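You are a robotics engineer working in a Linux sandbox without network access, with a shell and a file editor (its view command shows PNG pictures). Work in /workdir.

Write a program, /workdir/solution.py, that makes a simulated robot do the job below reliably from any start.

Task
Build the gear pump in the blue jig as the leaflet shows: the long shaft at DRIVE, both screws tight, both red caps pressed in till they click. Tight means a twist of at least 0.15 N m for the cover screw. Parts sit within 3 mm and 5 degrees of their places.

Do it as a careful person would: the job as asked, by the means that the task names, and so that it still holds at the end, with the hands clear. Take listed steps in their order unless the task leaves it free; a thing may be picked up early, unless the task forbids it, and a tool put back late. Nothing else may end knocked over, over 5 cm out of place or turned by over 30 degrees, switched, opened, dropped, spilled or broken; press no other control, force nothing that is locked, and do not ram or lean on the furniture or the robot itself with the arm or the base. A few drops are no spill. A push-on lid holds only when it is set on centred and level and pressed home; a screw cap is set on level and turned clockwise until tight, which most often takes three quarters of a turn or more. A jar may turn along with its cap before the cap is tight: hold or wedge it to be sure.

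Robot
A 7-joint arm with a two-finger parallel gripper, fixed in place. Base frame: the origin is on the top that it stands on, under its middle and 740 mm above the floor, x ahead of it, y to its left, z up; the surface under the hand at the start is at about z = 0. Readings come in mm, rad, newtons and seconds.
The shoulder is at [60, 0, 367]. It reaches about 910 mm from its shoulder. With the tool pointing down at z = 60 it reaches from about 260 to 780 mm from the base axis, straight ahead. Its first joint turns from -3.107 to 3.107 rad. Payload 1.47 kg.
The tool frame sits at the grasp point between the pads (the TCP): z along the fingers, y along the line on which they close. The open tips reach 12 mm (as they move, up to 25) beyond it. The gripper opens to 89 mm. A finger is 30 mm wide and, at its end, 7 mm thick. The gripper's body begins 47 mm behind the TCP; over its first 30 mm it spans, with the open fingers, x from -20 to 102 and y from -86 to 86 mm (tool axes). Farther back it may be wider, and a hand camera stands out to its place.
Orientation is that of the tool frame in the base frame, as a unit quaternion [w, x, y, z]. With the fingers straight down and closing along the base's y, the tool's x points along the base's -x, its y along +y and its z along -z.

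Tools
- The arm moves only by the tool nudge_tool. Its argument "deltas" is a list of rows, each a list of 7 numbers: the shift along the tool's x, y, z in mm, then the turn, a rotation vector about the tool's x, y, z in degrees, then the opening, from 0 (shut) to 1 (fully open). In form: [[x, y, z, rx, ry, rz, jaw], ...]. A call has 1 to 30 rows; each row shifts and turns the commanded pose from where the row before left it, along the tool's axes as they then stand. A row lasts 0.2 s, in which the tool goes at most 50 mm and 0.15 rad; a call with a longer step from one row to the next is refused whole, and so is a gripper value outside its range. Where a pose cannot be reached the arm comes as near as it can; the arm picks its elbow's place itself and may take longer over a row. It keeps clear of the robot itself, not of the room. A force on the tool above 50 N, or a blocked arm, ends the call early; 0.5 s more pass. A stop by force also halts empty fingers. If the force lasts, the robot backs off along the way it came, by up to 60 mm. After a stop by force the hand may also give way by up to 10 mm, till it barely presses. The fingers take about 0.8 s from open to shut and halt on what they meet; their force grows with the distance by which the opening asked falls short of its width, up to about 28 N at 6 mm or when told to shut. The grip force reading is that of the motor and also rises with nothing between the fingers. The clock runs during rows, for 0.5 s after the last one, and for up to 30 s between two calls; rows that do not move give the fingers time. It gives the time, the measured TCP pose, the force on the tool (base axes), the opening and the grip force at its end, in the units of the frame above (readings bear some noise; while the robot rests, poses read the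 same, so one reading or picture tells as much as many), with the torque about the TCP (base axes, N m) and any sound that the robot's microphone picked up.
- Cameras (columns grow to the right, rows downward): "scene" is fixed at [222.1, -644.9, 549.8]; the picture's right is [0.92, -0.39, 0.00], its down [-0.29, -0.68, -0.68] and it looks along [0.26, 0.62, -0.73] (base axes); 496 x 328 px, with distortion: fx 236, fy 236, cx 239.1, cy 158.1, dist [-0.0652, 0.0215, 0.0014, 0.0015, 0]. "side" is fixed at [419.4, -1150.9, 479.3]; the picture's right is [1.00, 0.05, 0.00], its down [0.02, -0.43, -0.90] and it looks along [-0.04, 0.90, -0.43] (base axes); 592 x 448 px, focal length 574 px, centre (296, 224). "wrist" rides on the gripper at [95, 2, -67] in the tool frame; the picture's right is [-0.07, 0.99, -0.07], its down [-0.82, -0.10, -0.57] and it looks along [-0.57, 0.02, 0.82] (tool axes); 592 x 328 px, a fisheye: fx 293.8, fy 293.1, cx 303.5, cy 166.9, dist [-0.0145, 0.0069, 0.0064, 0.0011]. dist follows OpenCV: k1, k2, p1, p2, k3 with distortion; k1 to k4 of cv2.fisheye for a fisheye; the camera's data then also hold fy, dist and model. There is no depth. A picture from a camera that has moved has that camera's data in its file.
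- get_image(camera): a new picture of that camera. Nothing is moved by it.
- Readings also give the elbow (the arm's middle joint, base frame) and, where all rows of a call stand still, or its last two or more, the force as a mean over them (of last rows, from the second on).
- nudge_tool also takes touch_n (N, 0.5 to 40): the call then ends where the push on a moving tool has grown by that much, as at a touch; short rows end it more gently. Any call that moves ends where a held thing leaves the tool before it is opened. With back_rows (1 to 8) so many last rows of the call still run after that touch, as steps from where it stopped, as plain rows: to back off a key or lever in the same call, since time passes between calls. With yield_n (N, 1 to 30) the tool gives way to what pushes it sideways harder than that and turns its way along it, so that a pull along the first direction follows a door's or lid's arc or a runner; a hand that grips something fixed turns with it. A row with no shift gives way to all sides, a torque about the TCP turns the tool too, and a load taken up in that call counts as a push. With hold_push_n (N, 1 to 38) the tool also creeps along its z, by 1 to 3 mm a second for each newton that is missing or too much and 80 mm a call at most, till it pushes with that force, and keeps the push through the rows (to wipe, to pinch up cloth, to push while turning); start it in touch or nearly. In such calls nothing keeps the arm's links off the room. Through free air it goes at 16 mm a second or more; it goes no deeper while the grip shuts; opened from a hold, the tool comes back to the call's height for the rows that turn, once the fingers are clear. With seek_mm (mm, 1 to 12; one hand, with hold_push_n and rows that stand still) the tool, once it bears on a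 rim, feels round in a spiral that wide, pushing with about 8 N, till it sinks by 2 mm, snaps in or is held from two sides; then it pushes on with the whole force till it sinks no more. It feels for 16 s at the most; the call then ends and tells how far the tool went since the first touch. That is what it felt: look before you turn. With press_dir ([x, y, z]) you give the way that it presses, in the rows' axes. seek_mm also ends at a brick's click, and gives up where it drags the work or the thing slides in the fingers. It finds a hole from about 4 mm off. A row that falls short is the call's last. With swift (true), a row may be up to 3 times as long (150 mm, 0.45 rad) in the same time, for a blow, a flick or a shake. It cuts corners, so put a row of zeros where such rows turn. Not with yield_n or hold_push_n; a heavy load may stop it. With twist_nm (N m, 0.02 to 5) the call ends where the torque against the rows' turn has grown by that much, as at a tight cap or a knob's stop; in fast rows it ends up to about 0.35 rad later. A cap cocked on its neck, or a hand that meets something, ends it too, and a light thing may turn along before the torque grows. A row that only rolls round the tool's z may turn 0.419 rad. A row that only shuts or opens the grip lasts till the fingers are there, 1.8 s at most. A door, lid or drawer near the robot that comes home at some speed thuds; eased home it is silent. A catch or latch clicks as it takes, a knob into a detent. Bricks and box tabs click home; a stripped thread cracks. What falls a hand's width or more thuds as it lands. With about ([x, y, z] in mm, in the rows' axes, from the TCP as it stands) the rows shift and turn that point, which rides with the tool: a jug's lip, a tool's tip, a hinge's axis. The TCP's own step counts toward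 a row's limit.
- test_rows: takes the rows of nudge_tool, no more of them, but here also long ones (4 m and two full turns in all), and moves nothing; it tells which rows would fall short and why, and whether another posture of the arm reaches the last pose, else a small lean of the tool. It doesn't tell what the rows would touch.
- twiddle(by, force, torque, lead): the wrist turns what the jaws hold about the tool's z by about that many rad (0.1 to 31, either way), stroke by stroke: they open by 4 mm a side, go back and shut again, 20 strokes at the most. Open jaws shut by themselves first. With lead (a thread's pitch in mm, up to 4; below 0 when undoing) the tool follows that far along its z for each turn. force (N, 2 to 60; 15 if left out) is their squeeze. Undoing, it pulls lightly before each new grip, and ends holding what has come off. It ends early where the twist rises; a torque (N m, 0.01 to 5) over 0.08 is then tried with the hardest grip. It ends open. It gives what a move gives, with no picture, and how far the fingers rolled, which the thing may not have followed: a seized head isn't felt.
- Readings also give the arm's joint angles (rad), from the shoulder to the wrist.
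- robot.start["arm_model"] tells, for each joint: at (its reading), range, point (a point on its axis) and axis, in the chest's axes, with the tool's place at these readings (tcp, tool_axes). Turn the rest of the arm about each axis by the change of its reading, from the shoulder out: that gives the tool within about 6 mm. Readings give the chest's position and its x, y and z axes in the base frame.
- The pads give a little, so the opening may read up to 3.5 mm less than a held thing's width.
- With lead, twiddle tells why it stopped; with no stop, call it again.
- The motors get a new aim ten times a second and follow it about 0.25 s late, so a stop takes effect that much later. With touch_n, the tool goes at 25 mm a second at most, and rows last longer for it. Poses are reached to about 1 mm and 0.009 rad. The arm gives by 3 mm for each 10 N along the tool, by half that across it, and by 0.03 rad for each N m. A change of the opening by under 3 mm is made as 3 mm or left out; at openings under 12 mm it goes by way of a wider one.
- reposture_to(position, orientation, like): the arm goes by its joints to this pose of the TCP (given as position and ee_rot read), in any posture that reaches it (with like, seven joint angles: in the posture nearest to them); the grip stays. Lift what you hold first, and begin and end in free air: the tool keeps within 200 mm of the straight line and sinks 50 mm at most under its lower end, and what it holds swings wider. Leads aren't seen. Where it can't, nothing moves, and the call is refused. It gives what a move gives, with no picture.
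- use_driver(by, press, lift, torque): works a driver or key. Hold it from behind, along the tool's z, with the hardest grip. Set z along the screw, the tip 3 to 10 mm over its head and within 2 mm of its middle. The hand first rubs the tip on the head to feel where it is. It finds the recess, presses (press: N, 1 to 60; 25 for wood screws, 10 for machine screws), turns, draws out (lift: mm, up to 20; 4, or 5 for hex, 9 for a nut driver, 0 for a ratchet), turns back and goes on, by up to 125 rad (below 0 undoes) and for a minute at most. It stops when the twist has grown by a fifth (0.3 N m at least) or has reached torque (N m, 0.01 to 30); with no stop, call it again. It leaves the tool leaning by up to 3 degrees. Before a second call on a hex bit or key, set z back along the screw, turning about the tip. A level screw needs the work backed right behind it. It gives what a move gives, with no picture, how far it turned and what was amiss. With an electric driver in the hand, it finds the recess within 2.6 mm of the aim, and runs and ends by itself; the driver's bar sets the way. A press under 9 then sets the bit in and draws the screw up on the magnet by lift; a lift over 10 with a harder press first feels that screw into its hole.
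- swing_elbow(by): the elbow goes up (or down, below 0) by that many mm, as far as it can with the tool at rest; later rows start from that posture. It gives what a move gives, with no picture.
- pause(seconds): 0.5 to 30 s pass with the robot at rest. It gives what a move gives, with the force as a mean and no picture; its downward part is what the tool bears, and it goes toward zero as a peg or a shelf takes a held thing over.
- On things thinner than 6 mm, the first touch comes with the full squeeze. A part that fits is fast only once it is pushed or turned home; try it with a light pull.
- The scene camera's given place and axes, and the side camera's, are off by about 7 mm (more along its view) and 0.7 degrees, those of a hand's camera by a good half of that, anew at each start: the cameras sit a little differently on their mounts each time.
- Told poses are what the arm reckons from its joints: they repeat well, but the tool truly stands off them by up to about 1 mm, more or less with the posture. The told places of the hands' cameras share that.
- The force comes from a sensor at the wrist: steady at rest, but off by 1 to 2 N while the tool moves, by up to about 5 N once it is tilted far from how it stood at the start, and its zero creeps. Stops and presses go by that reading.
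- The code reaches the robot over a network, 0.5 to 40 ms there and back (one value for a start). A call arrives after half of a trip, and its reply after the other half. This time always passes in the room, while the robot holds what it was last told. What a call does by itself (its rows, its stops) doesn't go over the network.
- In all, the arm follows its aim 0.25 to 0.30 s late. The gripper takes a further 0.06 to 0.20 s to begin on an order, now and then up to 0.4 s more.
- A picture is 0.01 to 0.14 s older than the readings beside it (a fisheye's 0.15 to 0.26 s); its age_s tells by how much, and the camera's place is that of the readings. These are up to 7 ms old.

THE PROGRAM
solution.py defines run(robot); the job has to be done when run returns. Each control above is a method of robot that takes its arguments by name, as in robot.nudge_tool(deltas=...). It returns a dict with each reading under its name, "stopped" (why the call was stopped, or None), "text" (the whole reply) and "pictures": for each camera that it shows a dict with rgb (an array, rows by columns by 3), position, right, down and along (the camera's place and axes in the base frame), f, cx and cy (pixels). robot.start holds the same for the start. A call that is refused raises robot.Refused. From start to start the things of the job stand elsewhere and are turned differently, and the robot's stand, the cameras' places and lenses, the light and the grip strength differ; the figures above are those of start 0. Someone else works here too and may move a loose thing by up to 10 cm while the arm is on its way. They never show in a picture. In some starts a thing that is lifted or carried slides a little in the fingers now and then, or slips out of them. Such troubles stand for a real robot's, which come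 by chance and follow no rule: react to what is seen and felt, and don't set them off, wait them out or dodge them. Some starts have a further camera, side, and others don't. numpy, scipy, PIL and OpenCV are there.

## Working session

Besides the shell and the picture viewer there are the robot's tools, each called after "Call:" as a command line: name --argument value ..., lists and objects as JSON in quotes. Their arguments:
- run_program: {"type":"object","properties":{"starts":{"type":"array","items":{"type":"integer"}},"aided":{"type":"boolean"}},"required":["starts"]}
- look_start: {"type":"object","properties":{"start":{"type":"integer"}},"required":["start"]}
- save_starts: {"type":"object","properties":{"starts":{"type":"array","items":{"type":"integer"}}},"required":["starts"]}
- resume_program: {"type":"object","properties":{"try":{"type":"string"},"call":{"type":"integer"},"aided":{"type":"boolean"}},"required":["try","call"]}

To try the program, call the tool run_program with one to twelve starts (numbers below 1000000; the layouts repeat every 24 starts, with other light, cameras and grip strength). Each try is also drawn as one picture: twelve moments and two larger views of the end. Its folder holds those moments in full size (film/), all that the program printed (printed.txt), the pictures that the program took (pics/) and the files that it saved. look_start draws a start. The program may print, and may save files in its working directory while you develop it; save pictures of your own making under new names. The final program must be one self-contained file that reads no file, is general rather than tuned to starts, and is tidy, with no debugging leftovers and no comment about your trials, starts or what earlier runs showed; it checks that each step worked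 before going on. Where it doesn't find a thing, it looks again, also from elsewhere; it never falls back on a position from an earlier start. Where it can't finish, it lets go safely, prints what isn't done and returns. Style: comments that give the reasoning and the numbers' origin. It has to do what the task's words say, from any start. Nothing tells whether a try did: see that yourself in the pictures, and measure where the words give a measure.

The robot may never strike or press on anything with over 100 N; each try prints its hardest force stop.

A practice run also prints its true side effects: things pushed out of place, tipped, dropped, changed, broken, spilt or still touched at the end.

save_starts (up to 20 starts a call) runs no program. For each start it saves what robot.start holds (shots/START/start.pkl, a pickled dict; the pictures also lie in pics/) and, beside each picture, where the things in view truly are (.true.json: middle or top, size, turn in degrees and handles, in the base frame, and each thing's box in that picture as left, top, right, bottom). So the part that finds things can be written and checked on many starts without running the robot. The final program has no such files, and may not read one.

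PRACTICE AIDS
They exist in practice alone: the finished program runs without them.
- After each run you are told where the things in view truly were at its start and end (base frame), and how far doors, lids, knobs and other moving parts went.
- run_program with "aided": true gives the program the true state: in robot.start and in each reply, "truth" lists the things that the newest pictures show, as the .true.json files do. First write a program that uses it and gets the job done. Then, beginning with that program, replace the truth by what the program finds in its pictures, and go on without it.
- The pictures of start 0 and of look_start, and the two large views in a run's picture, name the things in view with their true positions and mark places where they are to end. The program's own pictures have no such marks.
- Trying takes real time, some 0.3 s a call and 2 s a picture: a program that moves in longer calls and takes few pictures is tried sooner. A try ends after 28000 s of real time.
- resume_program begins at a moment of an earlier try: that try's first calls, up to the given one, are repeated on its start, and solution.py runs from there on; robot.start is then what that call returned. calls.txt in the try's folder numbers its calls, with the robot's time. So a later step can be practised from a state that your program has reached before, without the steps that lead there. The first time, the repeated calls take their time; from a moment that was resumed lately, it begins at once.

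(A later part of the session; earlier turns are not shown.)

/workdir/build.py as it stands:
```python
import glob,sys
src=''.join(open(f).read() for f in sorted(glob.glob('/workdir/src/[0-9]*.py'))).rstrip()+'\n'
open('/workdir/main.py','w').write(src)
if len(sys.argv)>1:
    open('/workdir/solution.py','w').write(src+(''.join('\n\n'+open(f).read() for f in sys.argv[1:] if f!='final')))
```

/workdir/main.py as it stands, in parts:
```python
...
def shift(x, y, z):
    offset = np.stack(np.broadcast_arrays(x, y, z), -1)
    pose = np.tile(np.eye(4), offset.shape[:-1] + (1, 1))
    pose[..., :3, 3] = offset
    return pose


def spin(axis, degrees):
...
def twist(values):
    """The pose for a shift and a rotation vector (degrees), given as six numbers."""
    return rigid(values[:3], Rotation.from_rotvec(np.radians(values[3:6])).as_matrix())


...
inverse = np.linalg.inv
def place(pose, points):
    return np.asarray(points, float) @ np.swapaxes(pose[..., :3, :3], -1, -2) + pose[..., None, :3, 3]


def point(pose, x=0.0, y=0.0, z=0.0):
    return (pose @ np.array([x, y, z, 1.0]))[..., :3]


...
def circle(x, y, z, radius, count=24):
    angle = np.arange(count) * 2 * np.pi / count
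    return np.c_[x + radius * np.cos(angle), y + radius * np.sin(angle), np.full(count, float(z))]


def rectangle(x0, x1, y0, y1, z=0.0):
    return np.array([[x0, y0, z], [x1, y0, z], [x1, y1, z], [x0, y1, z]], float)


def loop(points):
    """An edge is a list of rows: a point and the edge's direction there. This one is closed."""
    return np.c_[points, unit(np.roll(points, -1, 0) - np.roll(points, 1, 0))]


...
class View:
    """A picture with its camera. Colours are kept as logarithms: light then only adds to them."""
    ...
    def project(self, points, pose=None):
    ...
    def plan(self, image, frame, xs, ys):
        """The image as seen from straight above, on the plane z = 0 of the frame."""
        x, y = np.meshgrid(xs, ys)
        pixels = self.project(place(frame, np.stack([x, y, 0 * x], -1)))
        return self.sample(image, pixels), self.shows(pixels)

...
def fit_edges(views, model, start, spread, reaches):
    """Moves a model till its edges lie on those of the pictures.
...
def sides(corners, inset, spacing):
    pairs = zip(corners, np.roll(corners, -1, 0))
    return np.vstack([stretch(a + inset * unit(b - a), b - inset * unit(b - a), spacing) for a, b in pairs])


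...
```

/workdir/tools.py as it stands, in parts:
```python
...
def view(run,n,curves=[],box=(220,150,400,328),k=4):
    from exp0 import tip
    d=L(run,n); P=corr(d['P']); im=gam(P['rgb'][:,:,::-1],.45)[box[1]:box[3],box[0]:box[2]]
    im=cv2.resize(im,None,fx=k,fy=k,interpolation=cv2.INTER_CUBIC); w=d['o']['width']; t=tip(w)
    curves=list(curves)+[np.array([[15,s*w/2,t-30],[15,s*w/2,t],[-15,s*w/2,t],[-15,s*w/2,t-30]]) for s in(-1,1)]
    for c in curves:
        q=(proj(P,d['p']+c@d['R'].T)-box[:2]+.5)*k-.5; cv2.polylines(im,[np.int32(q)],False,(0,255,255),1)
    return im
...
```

```bash
cd /workdir && cat src/04_camera.py && cat dev/collect.py && nproc && free -g
```

```text
# ---------------------------------------------------------------------------------------------
# Pictures
# ---------------------------------------------------------------------------------------------

class View:
    """A picture with its camera. Colours are kept as logarithms: light then only adds to them."""

    def __init__(self, picture, mount=np.eye(4), hand=None):
        self.picture = picture
        axes = np.array([picture["right"], picture["down"], picture["along"]]).T
        self.told = rigid(picture["position"], axes)
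        self.pose = self.told @ mount
        # The 6 keeps the grain in black areas from turning into large steps.
        self.colour = np.log(cv2.GaussianBlur(picture["rgb"].astype(np.float32), (0, 0), 0.6) + 6)
        self.clear = np.zeros(self.colour.shape[:2], np.uint8)
        self.clear[3:-3, 3:-3] = 1
        if hand is not None:
            self.mask_hand(*hand)

    def mask_hand(self, tool, opening):
        """Blanks the fingers and their links, with room for the error of the camera's mount."""
        inner, tip = opening / 2, tip_reach(opening)
        slack = 1.0 if np.abs(self.pose - self.told).max() > 1e-6 else 5.0
        for side in (-1, 1):
            for outer, near, far in ((7, 0, 15), (13, 14, 40), (20, 33, 55), (45, 50, 75)):
                corners = block((-16 - slack, 16 + slack), (inner - slack, inner + outer + slack),
                                (tip - far, tip - near + slack), 100) * [1, side, 1]
                hull = cv2.convexHull(np.round(self.project(place(tool, corners))).astype(np.int32))
                cv2.fillConvexPoly(self.clear, hull, 0)

    @property
    def eye(self):
        return point(self.pose)

    def project(self, points, pose=None):
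        pose = self.pose if pose is None else pose
        x, y, z = np.moveaxis((points - pose[:3, 3]) @ pose[:3, :3], -1, 0)
        lens = self.picture
        off_axis = np.arctan2(np.hypot(x, y), z)
        if lens.get("model") == "fisheye":
            bent = off_axis * np.polyval([*lens["dist"][::-1], 1], off_axis ** 2)
            u, v = np.array([x, y]) * bent / (np.hypot(x, y) + 1e-9)
        else:
            k1, k2, p1, p2, k3 = lens["dist"] if lens.get("dist") is not None else np.zeros(5)
            x, y = np.array([x, y]) / np.maximum(z, 1)
            r2 = x * x + y * y
            radial = np.polyval([k3, k2, k1, 1], r2)
            u = x * radial + 2 * p1 * x * y + p2 * (r2 + 2 * x * x)
            v = y * radial + p1 * (r2 + 2 * y * y) + 2 * p2 * x * y
        pixels = np.stack([lens["cx"] + lens["f"] * u, lens["cy"] + lens.get("fy", lens["f"]) * v], -1)
        # Beyond 1.05 rad the fisheye's corners are black and the other lens models fold back.
        return np.where(off_axis[..., None] < 1.05, pixels, pixels * 0 + 5000 * unit(np.stack([u, v], -1)))

    @staticmethod
    def sample(image, pixels, method=cv2.INTER_LINEAR):
        # cv2.remap takes maps of under 32767 rows, so the pixels go in as rows of 512.
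        flat = pixels.reshape(-1, 2).astype(np.float32)
        padded = np.vstack([flat, np.zeros((512 - len(flat) % 512, 2), np.float32)]).reshape(-1, 512, 2)
        values = cv2.remap(image, padded, None, method, borderMode=cv2.BORDER_REPLICATE)
        return values.reshape(-1, *image.shape[2:])[:len(flat)].reshape(pixels.shape[:-1] + image.shape[2:])

    def shows(self, pixels):
        return self.sample(self.clear, pixels, cv2.INTER_NEAREST) > 0

    def plan(self, image, frame, xs, ys):
        """The image as seen from straight above, on the plane z = 0 of the frame."""
        x, y = np.meshgrid(xs, ys)
        pixels = self.project(place(frame, np.stack([x, y, 0 * x], -1)))
        return self.sample(image, pixels), self.shows(pixels)

    def trace(self, pose, edges):
        """Where the edges of a thing at this pose fall in the picture, and their normals there."""
        pixels = self.project(place(pose, edges[:, :3]))
        along = unit(self.project(place(pose, edges[:, :3] + 0.2 * edges[:, 3:6])) - pixels)
        return pixels, along[..., ::-1] * [1, -1]

    def find_edges(self, pixels, normals, reach):
        """The strongest step of colour near each pixel, along its normal, and a weight for it."""
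        offsets = np.arange(-reach - 1, reach + 1.01, 0.25)
        lines = pixels[:, None] + offsets[:, None] * normals[:, None]
        sideways = (normals[:, ::-1] * [1, -1])[:, None]
        # Blur is symmetric in plain brightness, so the step is located there.
        profile = sum(np.exp(self.sample(self.colour, lines + k * sideways, cv2.INTER_CUBIC)) for k in (-0.7, 0, 0.7))
        steps = np.linalg.norm(profile[:, 4:] - profile[:, :-4], axis=2)
        contrast = steps / np.linalg.norm(profile[:, 2:-2], axis=2)
        offsets = offsets[2:-2]
        peaks = (steps[:, 1:-1] >= steps[:, 2:]) & (steps[:, 1:-1] >= steps[:, :-2])
        merit = (contrast * np.exp(-0.5 * (offsets / reach) ** 2))[:, 1:-1] * peaks
        rows, best = np.arange(len(pixels)), merit.argmax(1) + 1
        before, at, after = (steps[rows, best + k] for k in (-1, 0, 1))
        offset = offsets[best] + 0.125 * np.clip((before - after) / (before - 2 * at + after - 1e-6), -1, 1)
        found = pixels + offset[:, None] * normals
        return found, np.clip(contrast[rows, best] / 0.12, 0, 1) * peaks.any(1) * self.shows(found)


def fit_edges(views, model, start, spread, reaches):
    """Moves a model till its edges lie on those of the pictures.

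    model(values, view) gives the thing's pose and the camera's; model.edges(values, view) the edges
    that can be seen. The spread says how far each value is expected to be from its start. Returns
    the values and the share of the edges that were found within a pixel.
    """
    values = start = np.array(start, float)
    for reach in reaches:
        matches = []
        for view in views:
            pose, view.pose = model.poses(values, view)
            edges = model.edges(pose, view)
            pixels, normals = view.trace(pose, edges)
            seen = view.shows(pixels)
            if seen.any():
                matches.append((view, edges[seen, :3], normals[seen],
                                *view.find_edges(pixels[seen], normals[seen], reach)))
        if not matches:
            return values, 0.0
        weights = np.concatenate([match[-1] for match in matches])

        def misses(trial):
            rows = []
            for view, points, normals, found, _ in matches:
                pose, camera = model.poses(trial, view)
                rows.append(((view.project(place(pose, points), camera) - found) * normals).sum(1))
            return np.concatenate(rows)

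        values = least_squares(lambda trial: np.r_[misses(trial) * weights, 0.3 * (trial - start) / spread],
                               values, loss="cauchy", f_scale=max(0.4, reach / 4), max_nfev=12).x
    return values, float(np.mean(weights * (np.abs(misses(values)) < 1)))


# ---------------------------------------------------------------------------------------------
# The jig
# ---------------------------------------------------------------------------------------------
# Its frame sits in the middle of its top, with the DRIVE mark on the -y side. All sizes of the
# jig, the racks and the parts were measured in calibrated wrist pictures and with the jaws.

JIG_THICKNESS = 10
DRIVE_X = -12.5
JIG_OUTLINE = rectangle(-75, 75, -45, 45)
DRIVE_MARK = np.array([[DRIVE_X - 5.5, -36.3, 0], [DRIVE_X + 5.5, -36.3, 0], [DRIVE_X, -28.8, 0]])


def sides(corners, inset, spacing):
    pairs = zip(corners, np.roll(corners, -1, 0))
    return np.vstack([stretch(a + inset * unit(b - a), b - inset * unit(b - a), spacing) for a, b in pairs])


class JigModel:
    """Values: the jig's x, y, z and yaw, then the six errors of the wrist camera's mount."""
    RIM = sides(JIG_OUTLINE, 4, 6)
    MARKS = np.vstack([sides(DRIVE_MARK, 1, 2)]
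                      + [loop(circle(x, y, 0, 4.25, 16)) for x in (-66, 66) for y in (-36, 36)])

    @staticmethod
    def poses(values, view):
        return shift(*values[:3]) @ spin("z", values[3]), view.told @ twist(values[4:])

    def edges(self, pose, view):
        # On the near sides the blue top meets the blue flank, which gives no clean edge.
        outward = np.cross(self.RIM[:, 3:], [0, 0, 1])
        far = ((point(inverse(pose), *view.eye) - self.RIM[:, :3]) * outward).sum(1) < 0
        return np.vstack([self.RIM[far], self.MARKS])


def blue_patches(view):
    """Blue patches at table height, as (misfit to the jig's size, pose)."""
    red, green, blue = np.moveaxis(view.colour, -1, 0)
    mask = ((blue - red > 0.4) & (blue - green > 0.14)).astype(np.float32)
    cell = 2.5
    xs, ys = np.arange(-300, 900, cell), np.arange(-850, 850, cell)
    plan, seen = view.plan(mask, shift(0, 0, JIG_THICKNESS / 2), xs, ys)
    plan = cv2.morphologyEx(((plan > 0.5) & seen).astype(np.uint8), cv2.MORPH_CLOSE, np.ones((3, 3)))
    patches = []
    for outline in cv2.findContours(plan, cv2.RETR_EXTERNAL, cv2.CHAIN_APPROX_SIMPLE)[0]:
        (x, y), size, yaw = cv2.minAreaRect((outline * cell + [xs[0], ys[0]]).astype(np.float32))
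        area = cv2.contourArea(outline) * cell ** 2
        if area > 2500 and max(size) < 240:
            misfit = abs(max(size) / 150 - 1) + abs(min(size) / 90 - 1) + 1 - area / np.prod(size)
            patches.append((misfit, shift(x, y, JIG_THICKNESS / 2) @ spin("z", yaw + 90 * (size[0] < size[1]))))
    return patches


def mark_yellowness(view, jig):
    """How yellow the yellowest spot is where the jig's DRIVE arrow ought to be."""
    plan, seen = view.plan(view.colour, jig, np.arange(-21, -4), np.arange(-41, -25))
    return np.where(seen, plan[..., 0] - plan[..., 2], -1).max()


import pickle, time
np.set_printoptions(precision=2, suppress=True, linewidth=160)
RACKS=[rectangle(131,320,-35,-5,13),rectangle(138,264,-128,-86,13),rectangle(130,222,52,85,13),rectangle(270,346,55,95,112)]
def leaf(frame,half=215): return [place(frame,rectangle(-half,half,y,200,min(270,(y+12)*1.9))) for y in range(-3,150,12)]
def run(robot):
    arm=Arm(robot); mount=np.eye(4); data=[]; truth={}
    cam=inverse(arm.pose)@View(robot.start['pictures']['wrist']).told
    def look(room,target,distance,tag,heading=0,lean=-15,angle=20):
        home=bearing(arm.chain.shoulder-target)
        h,l,d=combinations(range(-150,181,30),(0,-12,12,-24,24,36),(0,25,50,80,120,170))
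        ray=np.array([-np.sin(np.radians(angle)),0,np.cos(np.radians(angle))])
        T=shift(*target)@facing(home+heading+h,lean+l)@shift(*(-point(cam)-ray*(distance+d)[:,None]).T)
        cost=abs(h)/30+abs(l)/8+d/30+1000*(arm.headroom(room,T,0)<12)
        for k in np.argsort(cost)[:60]:
            if cost[k]<1000 and arm.posture_for(room,T[k]) is not None:
                try: arm.travel(room,T[k],0)
                except Setback as e: print('setback',e,point(T[k]),h[k],l[k],arm.posture); continue
                arm.run([arm.row()]) if tag=='cal' else 0
                o=robot.get_image(camera='wrist'); P=o['pictures']['wrist']
                for t in (o['truth']['things'] if isinstance(o['truth'],dict) else o['truth']): 
                    for key in [q for q in truth if q[0]==t['name'] and np.linalg.norm(np.subtract(q[1],t['centre']))<10]: del truth[key]
                    truth[(t['name'],tuple(t['centre']))]=t
                data.append(dict(tag=tag,P=P,T=arm.pose,w=arm.width,target=target,truth=o['truth']))
                print(tag,h[k],l[k],d[k],'err',untwist(inverse(arm.pose)@T[k]),o.get('time'),round(time.process_time(),1))
                return View(P,mount,(arm.pose,arm.width))
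        print('no view',tag)
    m,jig=min([p for P in robot.start['pictures'].values() for p in blue_patches(View(P))],key=lambda p:p[0])
    v=look(HeightMap(265,STAND),point(jig),400,'jig',lean=-20)
    m,jig=min(blue_patches(v),key=lambda p:p[0]); ys=[mark_yellowness(v,jig@spin('z',a)) for a in (0,180)]
    jig=jig@spin('z',180*np.argmax(ys)); print('jig',m,ys,point(jig),heading_of(jig))
    room=HeightMap(78,STAND+[place(jig,RACKS[3])]+leaf(jig@shift(0,150,0),450))
    V=[look(room,point(jig),d,'cal',h,l,a) for h,l,d,a in ((0,-15,210,20),(100,0,210,24),(40,-32,230,16),(-40,8,210,26),(-110,-15,210,20))]
    x=np.r_[point(jig),heading_of(jig),np.zeros(6)]
    x,share=fit_edges(V,JigModel(),x,[20,20,10,5,4,4,4,.5,.5,.5],(10,7,4,3,2,1.5)); print('cal',x,share)
    jig=shift(*x[:3])@spin('z',x[3]); mount=twist(x[4:])
    arm.travel(HeightMap(x[2],STAND),jig@shift(0,0,110)@facing(bearing(arm.chain.shoulder-point(jig))-x[3]),0); arm.move(raised(arm.pose,x[2]+32-arm.height)); arm.feel(raised(arm.pose,-16)); zt=arm.tip_height; print('touch',zt,arm.force)
    arm.move(raised(arm.pose,90))
    for sx in (-220,-70,80,230,370): look(room,point(jig,sx,0,-10),330,'survey',lean=-20)
    T=list(truth.values()); obs=STAND+[place(jig,r) for r in RACKS]
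    for t in T:
        if 'leaf' in t['name']: obs+=leaf(shift(*t['centre'][:2],0)@spin('z',t['yaw'])@shift(0,-97,0))
        else: obs.append(circle(*t['centre'][:2],t['foot_top_z'][1],max(t['size'][:2+(t['tilt']>0)])/2))
    room=HeightMap(x[2]-10,obs)
    T=[t for t in T if 'leaf' not in t['name'] and 'key' not in t['name']]; T.remove([t for t in T if 'dowel' in t['name']][0])
    while T:
        t=min(T,key=lambda t:np.linalg.norm(np.array(t['centre'])-data[-1]['target'])); T.remove(t); look(room,np.array(t['centre']),165,t['name'])
    pickle.dump(dict(data=data,x=x,zt=zt,truth=list(truth.values()),start={k:v for k,v in robot.start.items() if k!='pictures'}),open('set.pkl','wb'))
    print('done',len(truth),x,share,zt)
2
               total        used        free      shared  buff/cache   available
Mem:               3           0           3           0           0           3
Swap:              0           0           0
```

```bash
cd /workdir && sed -i "/print(tag,h\[k\]/d" dev/collect.py && sed -i "s/print('setback',e,point(T\[k\]),h\[k\],l\[k\],arm.posture); //; s/; print('jig',m,ys,point(jig),heading_of(jig))//; s/; print('cal',x,share)//; s/; print('touch',zt,arm.force)//" dev/collect.py && sed -i "s/arm.run(\[arm.row()\]) if tag=='cal' else 0/arm.run([arm.row()])/" dev/collect.py && grep -n print dev/collect.py && python3 build.py dev/collect.py
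```

```text
2:np.set_printoptions(precision=2, suppress=True, linewidth=160)
25:        print('no view',tag)
47:    print('done',len(truth),x,share,zt)
```

Call:
run_program --starts '[1,2,27,6,9,18]' --aided true

```text
start 1: the program ran to its end; ended at 97 s after 91 calls; force stops 0; side effects: none; picture: runs/019_start1/film.png
truly, at the start (base frame, mm): pump end plate middle [433.0, -114.0, 1.0], turned 156.0 degrees; pump housing middle [525.0, 79.0, 1.0], turned -176.0 degrees; drive gear middle [541.0, -123.0, 26.0], turned -73.0 degrees; idler gear middle [756.0, -62.0, 7.0], turned -44.0 degrees; pump cover middle [367.0, 58.0, 1.0], turned 82.0 degrees; bearing bush middle [343.0, -97.0, -1.0], turned 104.0 degrees; pump dowel middle [628.0, -18.0, 17.0], turned 0.0 degrees; bearing bush middle [344.0, -51.0, -1.0], turned 93.0 degrees; pump dowel middle [672.0, -18.0, 17.0], turned 0.0 degrees; cover screw middle [721.0, 118.0, -3.0], turned -98.0 degrees; cover screw middle [827.0, -106.0, -3.0], turned 22.0 degrees; port cap middle [609.0, 31.0, 0.0], turned -22.0 degrees; port cap middle [650.0, 25.0, 0.0], turned -131.0 degrees; leaflet middle [583.0, 289.0, 125.0], turned 3.0 degrees; yellow hex key middle [779.0, 76.0, 54.0], turned 0.0 degrees
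truly, at the end (base frame, mm): pump end plate middle [433.0, -114.0, 1.0], turned 156.0 degrees; pump housing middle [525.0, 79.0, 1.0], turned -176.0 degrees; drive gear middle [541.0, -123.0, 26.0], turned -73.0 degrees; idler gear middle [756.0, -62.0, 7.0], turned -44.0 degrees; pump cover middle [367.0, 58.0, 1.0], turned 82.0 degrees; bearing bush middle [343.0, -97.0, -1.0], turned 104.0 degrees; pump dowel middle [628.0, -18.0, 17.0], turned 0.0 degrees; bearing bush middle [344.0, -51.0, -1.0], turned 93.0 degrees; pump dowel middle [672.0, -18.0, 17.0], turned 0.0 degrees; cover screw middle [721.0, 118.0, -3.0], turned -98.0 degrees; cover screw middle [827.0, -106.0, -3.0], turned 22.0 degrees; port cap middle [609.0, 31.0, 0.0], turned -22.0 degrees; port cap middle [650.0, 25.0, 0.0], turned -131.0 degrees; yellow hex key middle [779.0, 76.0, 54.0], turned 0.0 degrees; leaflet middle [583.0, 289.0, 125.0], turned 3.0 degrees
done 15 [469.48   1.94   2.76   0.35  -1.09   1.89  -0.09  -0.29  -0.     0.02] 0.9127090573310852 2.8271505386964293

start 2: the program ran to its end; ended at 102 s after 90 calls; force stops 0; side effects: none; picture: runs/019_start2/film.png
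truly, at the start (base frame, mm): pump end plate middle [179.0, -274.0, 1.0], turned -44.0 degrees; pump housing middle [222.0, -380.0, 1.0], turned -122.0 degrees; drive gear middle [323.0, -632.0, 3.0], turned -35.0 degrees; idler gear middle [383.0, -471.0, 13.0], turned -42.0 degrees; pump cover middle [276.0, -118.0, 1.0], turned 50.0 degrees; bearing bush middle [367.0, -228.0, -1.0], turned 25.0 degrees; pump dowel middle [422.0, -450.0, 17.0], turned -43.0 degrees; bearing bush middle [147.0, -132.0, -1.0], turned 16.0 degrees; pump dowel middle [455.0, -480.0, 17.0], turned -43.0 degrees; cover screw middle [487.0, -509.0, 20.0], turned -43.0 degrees; cover screw middle [520.0, -539.0, 20.0], turned -43.0 degrees; port cap middle [495.0, -297.0, 0.0], turned -121.0 degrees; port cap middle [523.0, -468.0, 0.0], turned -59.0 degrees
truly, at the end (base frame, mm): pump end plate middle [179.0, -274.0, 1.0], turned -44.0 degrees; pump housing middle [222.0, -380.0, 1.0], turned -122.0 degrees; drive gear middle [323.0, -632.0, 3.0], turned -35.0 degrees; idler gear middle [383.0, -471.0, 13.0], turned -42.0 degrees; pump cover middle [276.0, -118.0, 1.0], turned 50.0 degrees; bearing bush middle [367.0, -228.0, -1.0], turned 25.0 degrees; pump dowel middle [422.0, -450.0, 17.0], turned -43.0 degrees; bearing bush middle [147.0, -132.0, -1.0], turned 16.0 degrees; pump dowel middle [455.0, -480.0, 17.0], turned -43.0 degrees; cover screw middle [487.0, -509.0, 20.0], turned -43.0 degrees; cover screw middle [520.0, -539.0, 20.0], turned -43.0 degrees; port cap middle [495.0, -297.0, 0.0], turned -121.0 degrees; port cap middle [523.0, -468.0, 0.0], turned -59.0 degrees; leaflet middle [556.0, -122.0, 125.0], turned -44.0 degrees; yellow hex key middle [598.0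, -482.0, 54.0], turned -43.0 degrees
done 15 [ 319.   -326.8     2.12  -42.37   -2.24    2.71   -4.46   -0.14    0.38   -0.02] 0.9245014190673828 2.0267154609877416

start 27: the program ran to its end; ended at 99 s after 89 calls; force stops 0; side effects: none; picture: runs/019_start27/film.png
truly, at the start (base frame, mm): pump end plate middle [770.0, 164.0, 0.0], turned 12.0 degrees; pump housing middle [692.0, 30.0, 0.0], turned -21.0 degrees; drive gear middle [487.0, 340.0, 25.0], turned -41.0 degrees; idler gear middle [432.0, 382.0, 12.0], turned -170.0 degrees; pump cover middle [755.0, 355.0, 0.0], turned 167.0 degrees; bearing bush middle [603.0, 99.0, -2.0], turned -138.0 degrees; pump dowel middle [400.0, 225.0, 16.0], turned 178.0 degrees; bearing bush middle [579.0, 277.0, -2.0], turned -130.0 degrees; pump dowel middle [356.0, 226.0, 16.0], turned 178.0 degrees; cover screw middle [411.0, 39.0, -4.0], turned 163.0 degrees; cover screw middle [253.0, 79.0, -4.0], turned -75.0 degrees; port cap middle [367.0, 28.0, -1.0], turned -89.0 degrees; port cap middle [295.0, 179.0, -1.0], turned 145.0 degrees; yellow hex key middle [246.0, 135.0, 53.0], turned 178.0 degrees; leaflet middle [573.0, -118.0, 124.0], turned 176.0 degrees
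truly, at the end (base frame, mm): pump end plate middle [770.0, 164.0, 0.0], turned 12.0 degrees; pump housing middle [692.0, 30.0, 0.0], turned -21.0 degrees; drive gear middle [487.0, 340.0, 25.0], turned -41.0 degrees; idler gear middle [432.0, 382.0, 12.0], turned -170.0 degrees; pump cover middle [755.0, 355.0, 0.0], turned 167.0 degrees; bearing bush middle [603.0, 99.0, -2.0], turned -138.0 degrees; pump dowel middle [400.0, 225.0, 16.0], turned 178.0 degrees; bearing bush middle [579.0, 277.0, -2.0], turned -130.0 degrees; pump dowel middle [356.0, 226.0, 16.0], turned 178.0 degrees; cover screw middle [411.0, 39.0, -4.0], turned 163.0 degrees; cover screw middle [253.0, 79.0, -4.0], turned -75.0 degrees; port cap middle [367.0, 28.0, -1.0], turned -89.0 degrees; port cap middle [295.0, 179.0, -1.0], turned 145.0 degrees; yellow hex key middle [246.0, 135.0, 53.0], turned 178.0 degrees; leaflet middle [573.0, -118.0, 124.0], turned 176.0 degrees
done 15 [ 557.77  199.29    1.09 -182.32   -4.09   -0.43    2.8     0.08    0.04    0.09] 0.9279638528823853 1.5266670768725952

start 6: the program ran to its end; ended at 100 s after 89 calls; force stops 0; side effects: none; picture: runs/019_start6/film.png
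truly, at the start (base frame, mm): pump end plate middle [206.0, -340.0, 1.0], turned 127.0 degrees; pump housing middle [159.0, -208.0, 1.0], turned -36.0 degrees; drive gear middle [361.0, -460.0, 26.0], turned -164.0 degrees; idler gear middle [393.0, -576.0, 6.0], turned 130.0 degrees; pump cover middle [317.0, -127.0, 1.0], turned 167.0 degrees; bearing bush middle [343.0, -412.0, -1.0], turned 46.0 degrees; pump dowel middle [453.0, -424.0, 17.0], turned -44.0 degrees; bearing bush middle [235.0, -245.0, -1.0], turned 49.0 degrees; pump dowel middle [485.0, -454.0, 17.0], turned -44.0 degrees; cover screw middle [517.0, -485.0, 20.0], turned -44.0 degrees; cover screw middle [506.0, -603.0, -3.0], turned 126.0 degrees; port cap middle [540.0, -270.0, 0.0], turned 62.0 degrees; port cap middle [591.0, -323.0, 0.0], turned 67.0 degrees; leaflet middle [510.0, -43.0, 125.0], turned -43.0 degrees; yellow hex key middle [628.0, -460.0, 54.0], turned -44.0 degrees
truly, at the end (base frame, mm): pump end plate middle [206.0, -340.0, 1.0], turned 127.0 degrees; pump housing middle [159.0, -208.0, 1.0], turned -36.0 degrees; drive gear middle [361.0, -460.0, 26.0], turned -164.0 degrees; idler gear middle [393.0, -576.0, 6.0], turned 130.0 degrees; pump cover middle [317.0, -127.0, 1.0], turned 167.0 degrees; bearing bush middle [343.0, -412.0, -1.0], turned 46.0 degrees; pump dowel middle [453.0, -424.0, 17.0], turned -44.0 degrees; bearing bush middle [235.0, -245.0, -1.0], turned 49.0 degrees; pump dowel middle [485.0, -454.0, 17.0], turned -44.0 degrees; cover screw middle [517.0, -485.0, 20.0], turned -44.0 degrees; cover screw middle [506.0, -603.0, -3.0], turned 126.0 degrees; port cap middle [540.0, -270.0, 0.0], turned 62.0 degrees; port cap middle [591.0,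 -323.0, 0.0], turned 67.0 degrees; leaflet middle [510.0, -43.0, 125.0], turned -43.0 degrees
done 15 [ 352.21 -299.26    2.76  -43.8    -1.13   -0.38   -5.24   -0.2     0.37   -0.18] 0.8912221193313599 2.427053604367863

start 9: the program ran to its end; ended at 93 s after 86 calls; force stops 0; side effects: none; picture: runs/019_start9/film.png
truly, at the start (base frame, mm): pump end plate middle [449.0, -181.0, 7.0], turned -31.0 degrees; pump housing middle [257.0, -169.0, 7.0], turned -71.0 degrees; drive gear middle [393.0, -426.0, 32.0], turned 165.0 degrees; idler gear middle [599.0, -584.0, 14.0], turned -85.0 degrees; pump cover middle [300.0, -345.0, 7.0], turned -71.0 degrees; bearing bush middle [415.0, -501.0, 5.0], turned 152.0 degrees; pump dowel middle [541.0, -407.0, 23.0], turned -40.0 degrees; bearing bush middle [290.0, -253.0, 5.0], turned 149.0 degrees; pump dowel middle [574.0, -435.0, 23.0], turned -40.0 degrees; cover screw middle [570.0, -485.0, 3.0], turned -94.0 degrees; cover screw middle [667.0, -526.0, 3.0], turned -48.0 degrees; port cap middle [536.0, -356.0, 6.0], turned 23.0 degrees; port cap middle [626.0, -361.0, 16.0], turned -40.0 degrees; leaflet middle [574.0, 0.0, 130.0], turned -33.0 degrees
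truly, at the end (base frame, mm): pump end plate middle [449.0, -181.0, 7.0], turned -31.0 degrees; pump housing middle [257.0, -169.0, 7.0], turned -71.0 degrees; drive gear middle [393.0, -426.0, 32.0], turned 165.0 degrees; idler gear middle [599.0, -584.0, 14.0], turned -85.0 degrees; pump cover middle [300.0, -345.0, 7.0], turned -71.0 degrees; bearing bush middle [415.0, -501.0, 5.0], turned 152.0 degrees; pump dowel middle [541.0, -407.0, 23.0], turned -40.0 degrees; bearing bush middle [290.0, -253.0, 5.0], turned 149.0 degrees; pump dowel middle [574.0, -435.0, 23.0], turned -40.0 degrees; cover screw middle [570.0, -485.0, 3.0], turned -94.0 degrees; cover screw middle [667.0, -526.0, 3.0], turned -48.0 degrees; port cap middle [536.0, -356.0, 6.0], turned 23.0 degrees; port cap middle [626.0, -361.0, 16.0], turned -40.0 degrees; leaflet middle [574.0, 0.0, 130.0], turned -33.0 degrees; yellow hex key middle [717.0, -431.0, 60.0], turned -40.0 degrees
done 15 [ 431.2  -290.55    7.98  -39.67    1.38   -1.01   -8.77   -0.11   -0.6    -0.  ] 0.9119828939437866 8.027149963101799

start 18: the program ran to its end; ended at 100 s after 89 calls; force stops 0; side effects: none; picture: runs/019_start18/film.png
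truly, at the start (base frame, mm): pump end plate middle [450.0, -152.0, 3.0], turned -63.0 degrees; pump housing middle [316.0, -85.0, 3.0], turned -133.0 degrees; drive gear middle [322.0, -397.0, 28.0], turned 37.0 degrees; idler gear middle [387.0, -550.0, 8.0], turned -42.0 degrees; pump cover middle [250.0, -323.0, 2.0], turned 132.0 degrees; bearing bush middle [191.0, -110.0, 1.0], turned 139.0 degrees; pump dowel middle [439.0, -395.0, 19.0], turned -48.0 degrees; bearing bush middle [190.0, -239.0, 1.0], turned 17.0 degrees; pump dowel middle [468.0, -428.0, 19.0], turned -48.0 degrees; cover screw middle [417.0, -347.0, -1.0], turned -114.0 degrees; cover screw middle [573.0, -513.0, -1.0], turned 2.0 degrees; port cap middle [501.0, -329.0, 12.0], turned -48.0 degrees; port cap middle [535.0, -434.0, 2.0], turned 58.0 degrees; leaflet middle [644.0, -103.0, 126.0], turned -41.0 degrees; yellow hex key middle [611.0, -445.0, 56.0], turned -48.0 degrees
truly, at the end (base frame, mm): pump end plate middle [450.0, -152.0, 3.0], turned -63.0 degrees; pump housing middle [316.0, -85.0, 3.0], turned -133.0 degrees; drive gear middle [322.0, -397.0, 28.0], turned 37.0 degrees; idler gear middle [387.0, -550.0, 8.0], turned -42.0 degrees; pump cover middle [250.0, -323.0, 2.0], turned 132.0 degrees; bearing bush middle [191.0, -110.0, 1.0], turned 139.0 degrees; pump dowel middle [439.0, -395.0, 19.0], turned -48.0 degrees; bearing bush middle [190.0, -239.0, 1.0], turned 17.0 degrees; pump dowel middle [468.0, -428.0, 19.0], turned -48.0 degrees; cover screw middle [417.0, -347.0, -1.0], turned -114.0 degrees; cover screw middle [573.0, -513.0, -1.0], turned 2.0 degrees; port cap middle [501.0, -329.0, 12.0], turned -48.0 degrees; port cap middle [535.0, -434.0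, 2.0], turned 58.0 degrees; yellow hex key middle [611.0, -445.0, 56.0], turned -48.0 degrees
done 15 [ 349.46 -263.6     3.33  -48.33    0.73   -0.52    2.32   -0.26    0.42   -0.18] 0.8783180117607117 4.227053534077356
```

```bash
cd /workdir && cat > ds.py <<'E'
import pickle,glob,numpy as np,cv2
from main import *
np.set_printoptions(precision=2, suppress=True, linewidth=160)
SETS=sorted(glob.glob('/workdir/runs/01[89]_start*/set.pkl')+glob.glob('/workdir/runs/02[0]_start*/set.pkl'))
def load(f):
    S=pickle.load(open(f,'rb')); x=S['x']; S['jig']=shift(x[0],x[1],S['zt'])@spin('z',x[3]); S['mount']=twist(x[4:]); S['name']=f.split('/')[-2]
    for d in S['data']: d['v']=View(d['P'],S['mount'],(d['T'],d['w']))
    return S
def gam(rgb,g=0.7): return (255*(rgb/255.)**g).astype(np.uint8)
def save(name,rgb): cv2.imwrite('/workdir/v/'+name,np.ascontiguousarray(rgb[...,::-1]))
E
cat > t2.py <<'E'
from ds import *
S=load(SETS[2]); print(S['name'])
ims=[gam(d['P']['rgb']) for d in S['data'] if d['tag'] in('survey','jig')]
save('a.png',np.vstack([np.hstack(ims[:2]),np.hstack(ims[2:4]),np.hstack(ims[4:6])]))
print(S['truth'][0]); print(S['data'][0]['P'].keys())
E
python3 t2.py
```

```text
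019_start1
{'name': 'pump end plate', 'centre': [433.0, -114.0, 1.0], 'size': [92.0, 54.0, 18.0], 'yaw': 156.0, 'tilt': 0, 'foot_top_z': [-8.0, 10.0]}
dict_keys(['position', 'right', 'down', 'along', 'f', 'cx', 'cy', 'fy', 'dist', 'model', 'age_s', 'rgb'])
```

View /workdir/v/a.png

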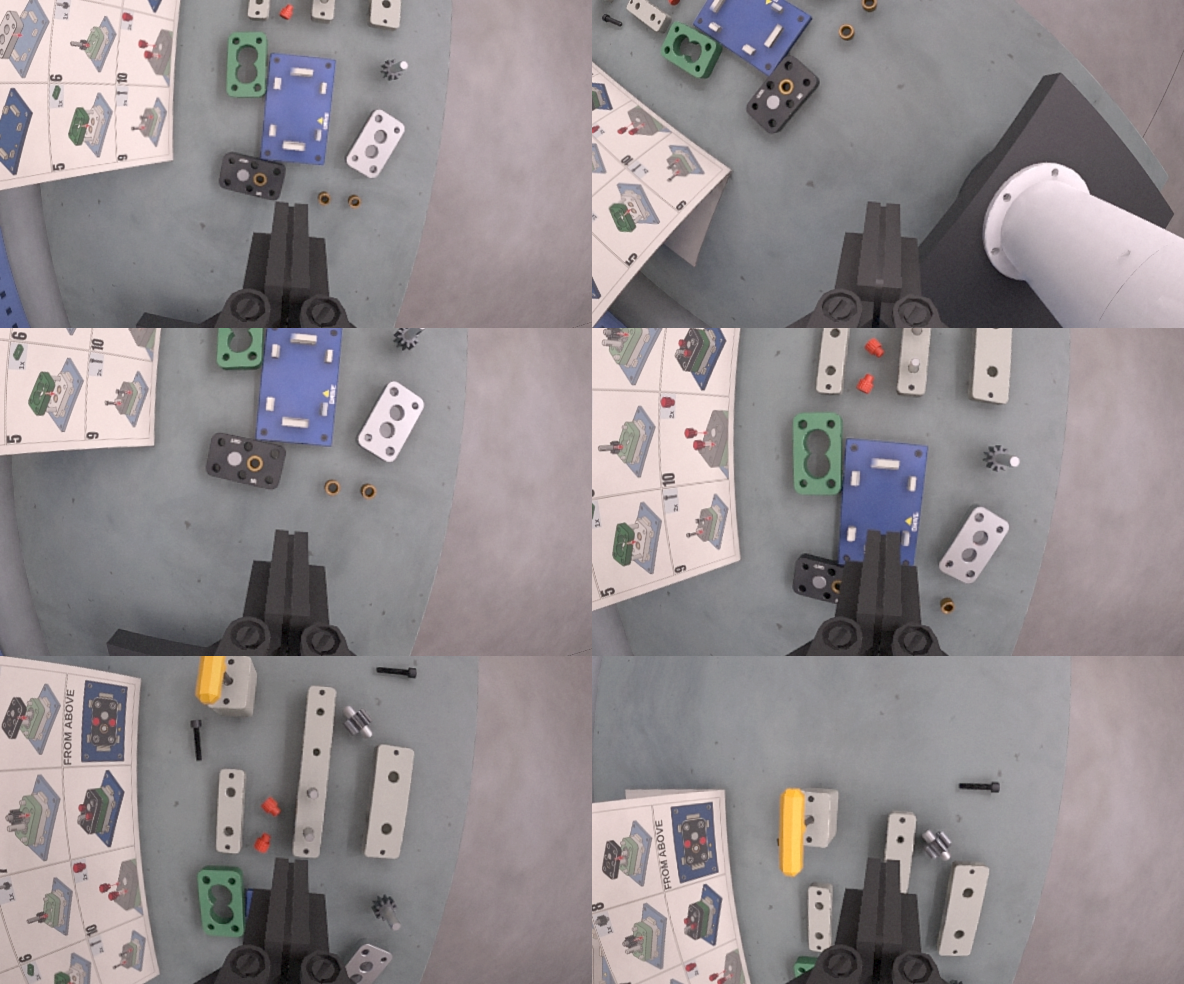

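```bash
cd /workdir && cat > t2.py <<'E'
from ds import *
rows=[]
order=['pump end plate','pump housing','pump cover','drive gear','idler gear','bearing bush','pump dowel','cover screw','port cap']
for f in SETS:
    S=load(f); ims=[]
    for d in sorted([d for d in S['data'] if d['tag'] in order],key=lambda d:order.index(d['tag'])):
        p=d['v'].project(d['target']); r=100 if order.index(d['tag'])<3 else 65 if d['tag'] in('drive gear','cover screw','idler gear') else 35
        c=cv2.getRectSubPix(d['P']['rgb'],(2*r,2*r),tuple(map(float,p))); ims.append(cv2.resize(gam(c),(140,140),interpolation=cv2.INTER_CUBIC))
    while len(ims)<12: ims.append(ims[0]*0)
    rows.append(np.hstack(ims)); print(S['name'])
save('a.png',np.vstack(rows))
E
python3 t2.py
```

```text
018_start13
018_start4
019_start1
019_start18
019_start2
019_start27
019_start6
019_start9
```

View /workdir/v/a.png

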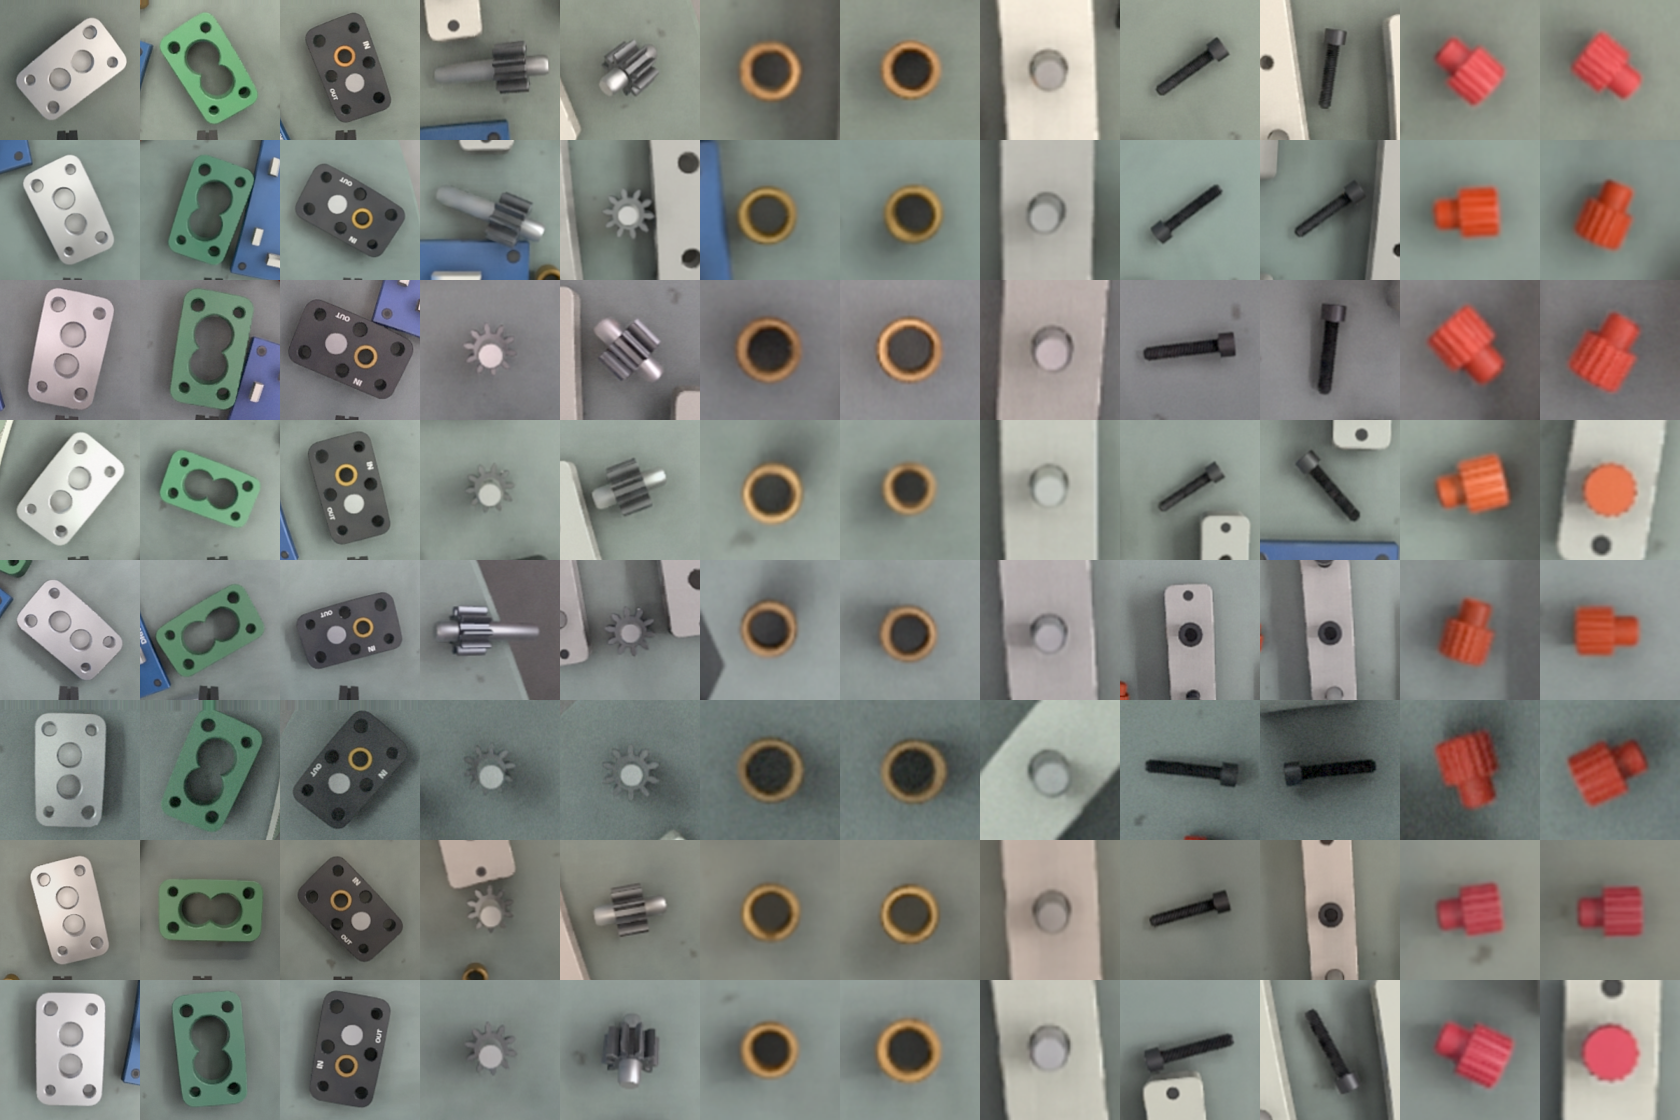

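```bash
cd /workdir && cat > t2.py <<'E'
from ds import *
class LM:
    def poses(s,v,view): 
        s.v=v
        return shift(v[0],v[1],s.z)@spin('z',v[2])@spin('x',v[3])@np.diag([v[4],v[5],1,1]),view.pose
    def edges(s,pose,view): 
        e=sides(rectangle(-210,210,0,297),8,8); return e
ims=[]
for f in SETS:
    S=load(f); t=[t for t in S['truth'] if 'leaf' in t['name']][0]
    m=LM(); m.z=S['zt']-10; p=point(shift(*t['centre'])@spin('z',t['yaw']),0,-96.5,0)
    V=[d['v'] for d in S['data']]
    v,sh=fit_edges(V,m,[p[0],p[1],t['yaw'],62.5,1,1],[10,10,2,5,.05,.05],(12,8,5,3,2))
    print(S['name'],t['size'],point(inverse(shift(*t['centre'])@spin('z',t['yaw'])),v[0],v[1],m.z),v[2]-t['yaw'],v[3],v[4]*420,v[5]*297,round(sh,2))
    im=gam(V[0].picture['rgb']).copy(); pose=m.poses(v,V[0])[0]
    for q in V[0].project(place(pose,m.edges(0,0)[:,:3])): cv2.circle(im,tuple(map(int,q)),1,(255,0,0),-1)
    ims.append(im)
save('a.png',np.vstack([np.hstack(ims[k:k+2]) for k in range(0,8,2)]))
E
python3 t2.py
```

```text
018_start13 [420.0, 193.0, 265.0] [   0.23  -93.31 -131.77] -0.5019780486910363 60.95017904684608 421.0687272368371 287.08524718825004 0.67
018_start4 [420.0, 193.0, 265.0] [  -3.43  -93.25 -132.87] -0.1516929307912065 61.39151773291395 422.6492720336561 205.32035286267492 0.65
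019_start1 [420.0, 193.0, 265.0] [  -1.71  -92.83 -132.17] -0.11835617705251789 63.121496602591506 420.37097609530775 186.3268530218384 0.77
019_start18 [420.0, 193.0, 265.0] [  -0.8   -94.18 -131.77] -0.24985844526177203 61.836829098052235 421.3926048668572 297.07561916017255 0.98
019_start2 [420.0, 193.0, 265.0] [  -2.28  -93.6  -132.97] 0.1267746752843948 62.05111033078981 421.5986271164694 183.9921807003158 0.79
019_start27 [420.0, 193.0, 265.0] [   0.68  -92.88 -132.47] -0.7620230591767836 61.59871725671832 420.9169214076267 202.35015129286228 0.62
019_start6 [420.0, 193.0, 265.0] [  -2.58  -93.64 -132.57] -0.06186710462940681 62.47808844766019 424.0584025409374 287.3176114367298 0.74
019_start9 [420.0, 193.0, 265.0] [  -0.49  -92.78 -131.97] 0.17843433361968408 61.91814674765317 422.1749570984073 278.5551569232734 0.87
```

View /workdir/v/a.png

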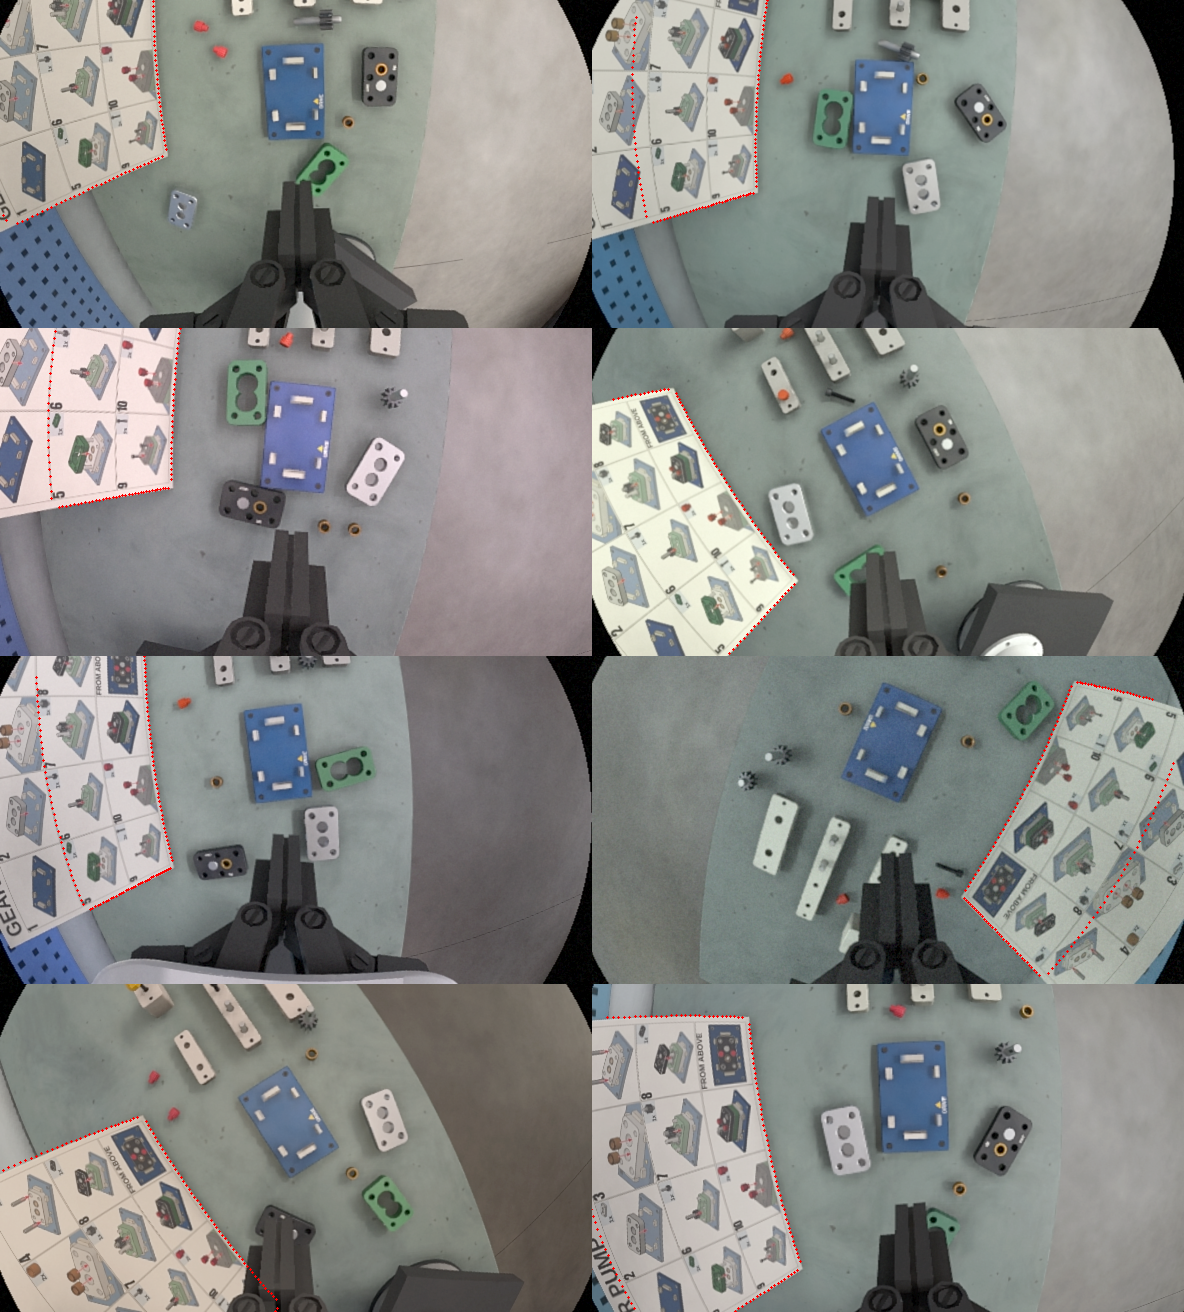

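```bash
cd /workdir && cat > t2.py <<'E'
from ds import *
class RM:
    def poses(s,v,view): return s.jig@shift(v[0],v[1],v[2])@np.diag([v[3],v[4],1,1]),view.pose
    def edges(s,pose,view):
        if s.round: return loop(circle(0,0,0,s.a,16))
        R=sides(rectangle(-s.a,s.a,-s.b,s.b),6,3); outward=np.cross(R[:,3:],[0,0,1])
        return R[((point(inverse(pose),*view.eye)-R[:,:3])*outward).sum(1)<0]
for name,c,a,b,rd in [('dowelrack',(225.5,-20,12),94.5,15,0),('gearrack',(201,-107,12),63,21,0),('caprack',(176,70,12),46,15,0),('holder',(335,75,40),25,25,0),('g1',(171.5,-107.5,12),6.5,6.5,1),('g2',(231,-107.5,12),6.5,6.5,1),('s1',(247,-20,12),4.5,4.5,1),('s2',(291,-20,12),4.5,4.5,1),('c1',(151,70,12),6,6,1),('c2',(194.5,70,12),6,6,1),('d1',(159,-20,36),4.5,4.5,1)]:
    out=[]
    for f in SETS:
        S=load(f); m=RM(); m.jig=S['jig']; m.a,m.b,m.round=a,b,rd
        V=[d['v'] for d in S['data'] if np.linalg.norm((d['v'].eye-point(m.jig,*c))[:2])<(130 if rd else 260)]
        v,sh=fit_edges(V,m,[*c,1,1],[10,10,5,.1,.1],(8,5,3,2) if not rd else (3,2,1.5))
        out.append([*v[:3],v[3]*a*2,v[4]*b*2,sh])
    out=np.array(out); print(name,np.median(out,0),out.std(0))
ims=[]
for f in SETS[2:6]:
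    S=load(f); d=[d for d in S['data'] if d['tag']=='survey'][-1]
    for h in (40,105):
        p,_=d['v'].plan(d['P']['rgb'],S['jig']@shift(0,0,h),np.arange(250,400,.5),np.arange(150,0,-.5)); p=gam(p); p[::20,::2]=0; p[::2,::20]=0; ims.append(p)
save('a.png',np.vstack([np.hstack(ims[0::2]),np.hstack(ims[1::2])]))
E
python3 t2.py
```

```text
dowelrack [225.03 -20.49  10.95 189.7   29.71   0.89] [0.19 0.84 0.71 0.56 0.7  0.14]
gearrack [ 200.08 -110.24    7.26  129.4    43.53    0.9 ] [0.25 1.24 0.6  0.28 2.65 0.08]
caprack [172.54  69.64   5.58  95.4   27.58   0.92] [0.67 0.55 1.2  1.49 1.12 0.14]
holder [334.69  79.32  35.17  48.9   50.73   0.35] [3.67 3.86 5.79 2.23 3.56 0.09]
g1 [ 169.99 -110.71    7.53   13.11   13.3     0.99] [0.32 0.87 2.3  1.15 0.23 0.18]
g2 [ 229.98 -110.44    8.04   13.09   13.52    0.97] [0.24 1.65 1.34 0.39 0.27 0.11]
s1 [247.06 -20.56  11.41   8.05   8.41   0.95] [0.2  1.06 1.58 0.96 0.44 0.16]
s2 [290.92 -20.75  11.65   8.     8.31   0.98] [0.23 1.27 0.87 0.62 0.53 0.1 ]
c1 [150.11  69.63   5.77  11.18  11.15   0.91] [0.29 0.66 3.56 1.61 1.51 0.15]
c2 [195.08  69.17   5.63  11.05  11.     0.92] [0.14 0.75 3.91 1.72 1.58 0.17]
d1 [158.98 -20.46  35.79   7.82   8.2    0.76] [0.23 0.7  0.62 0.23 0.56 0.06]
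```

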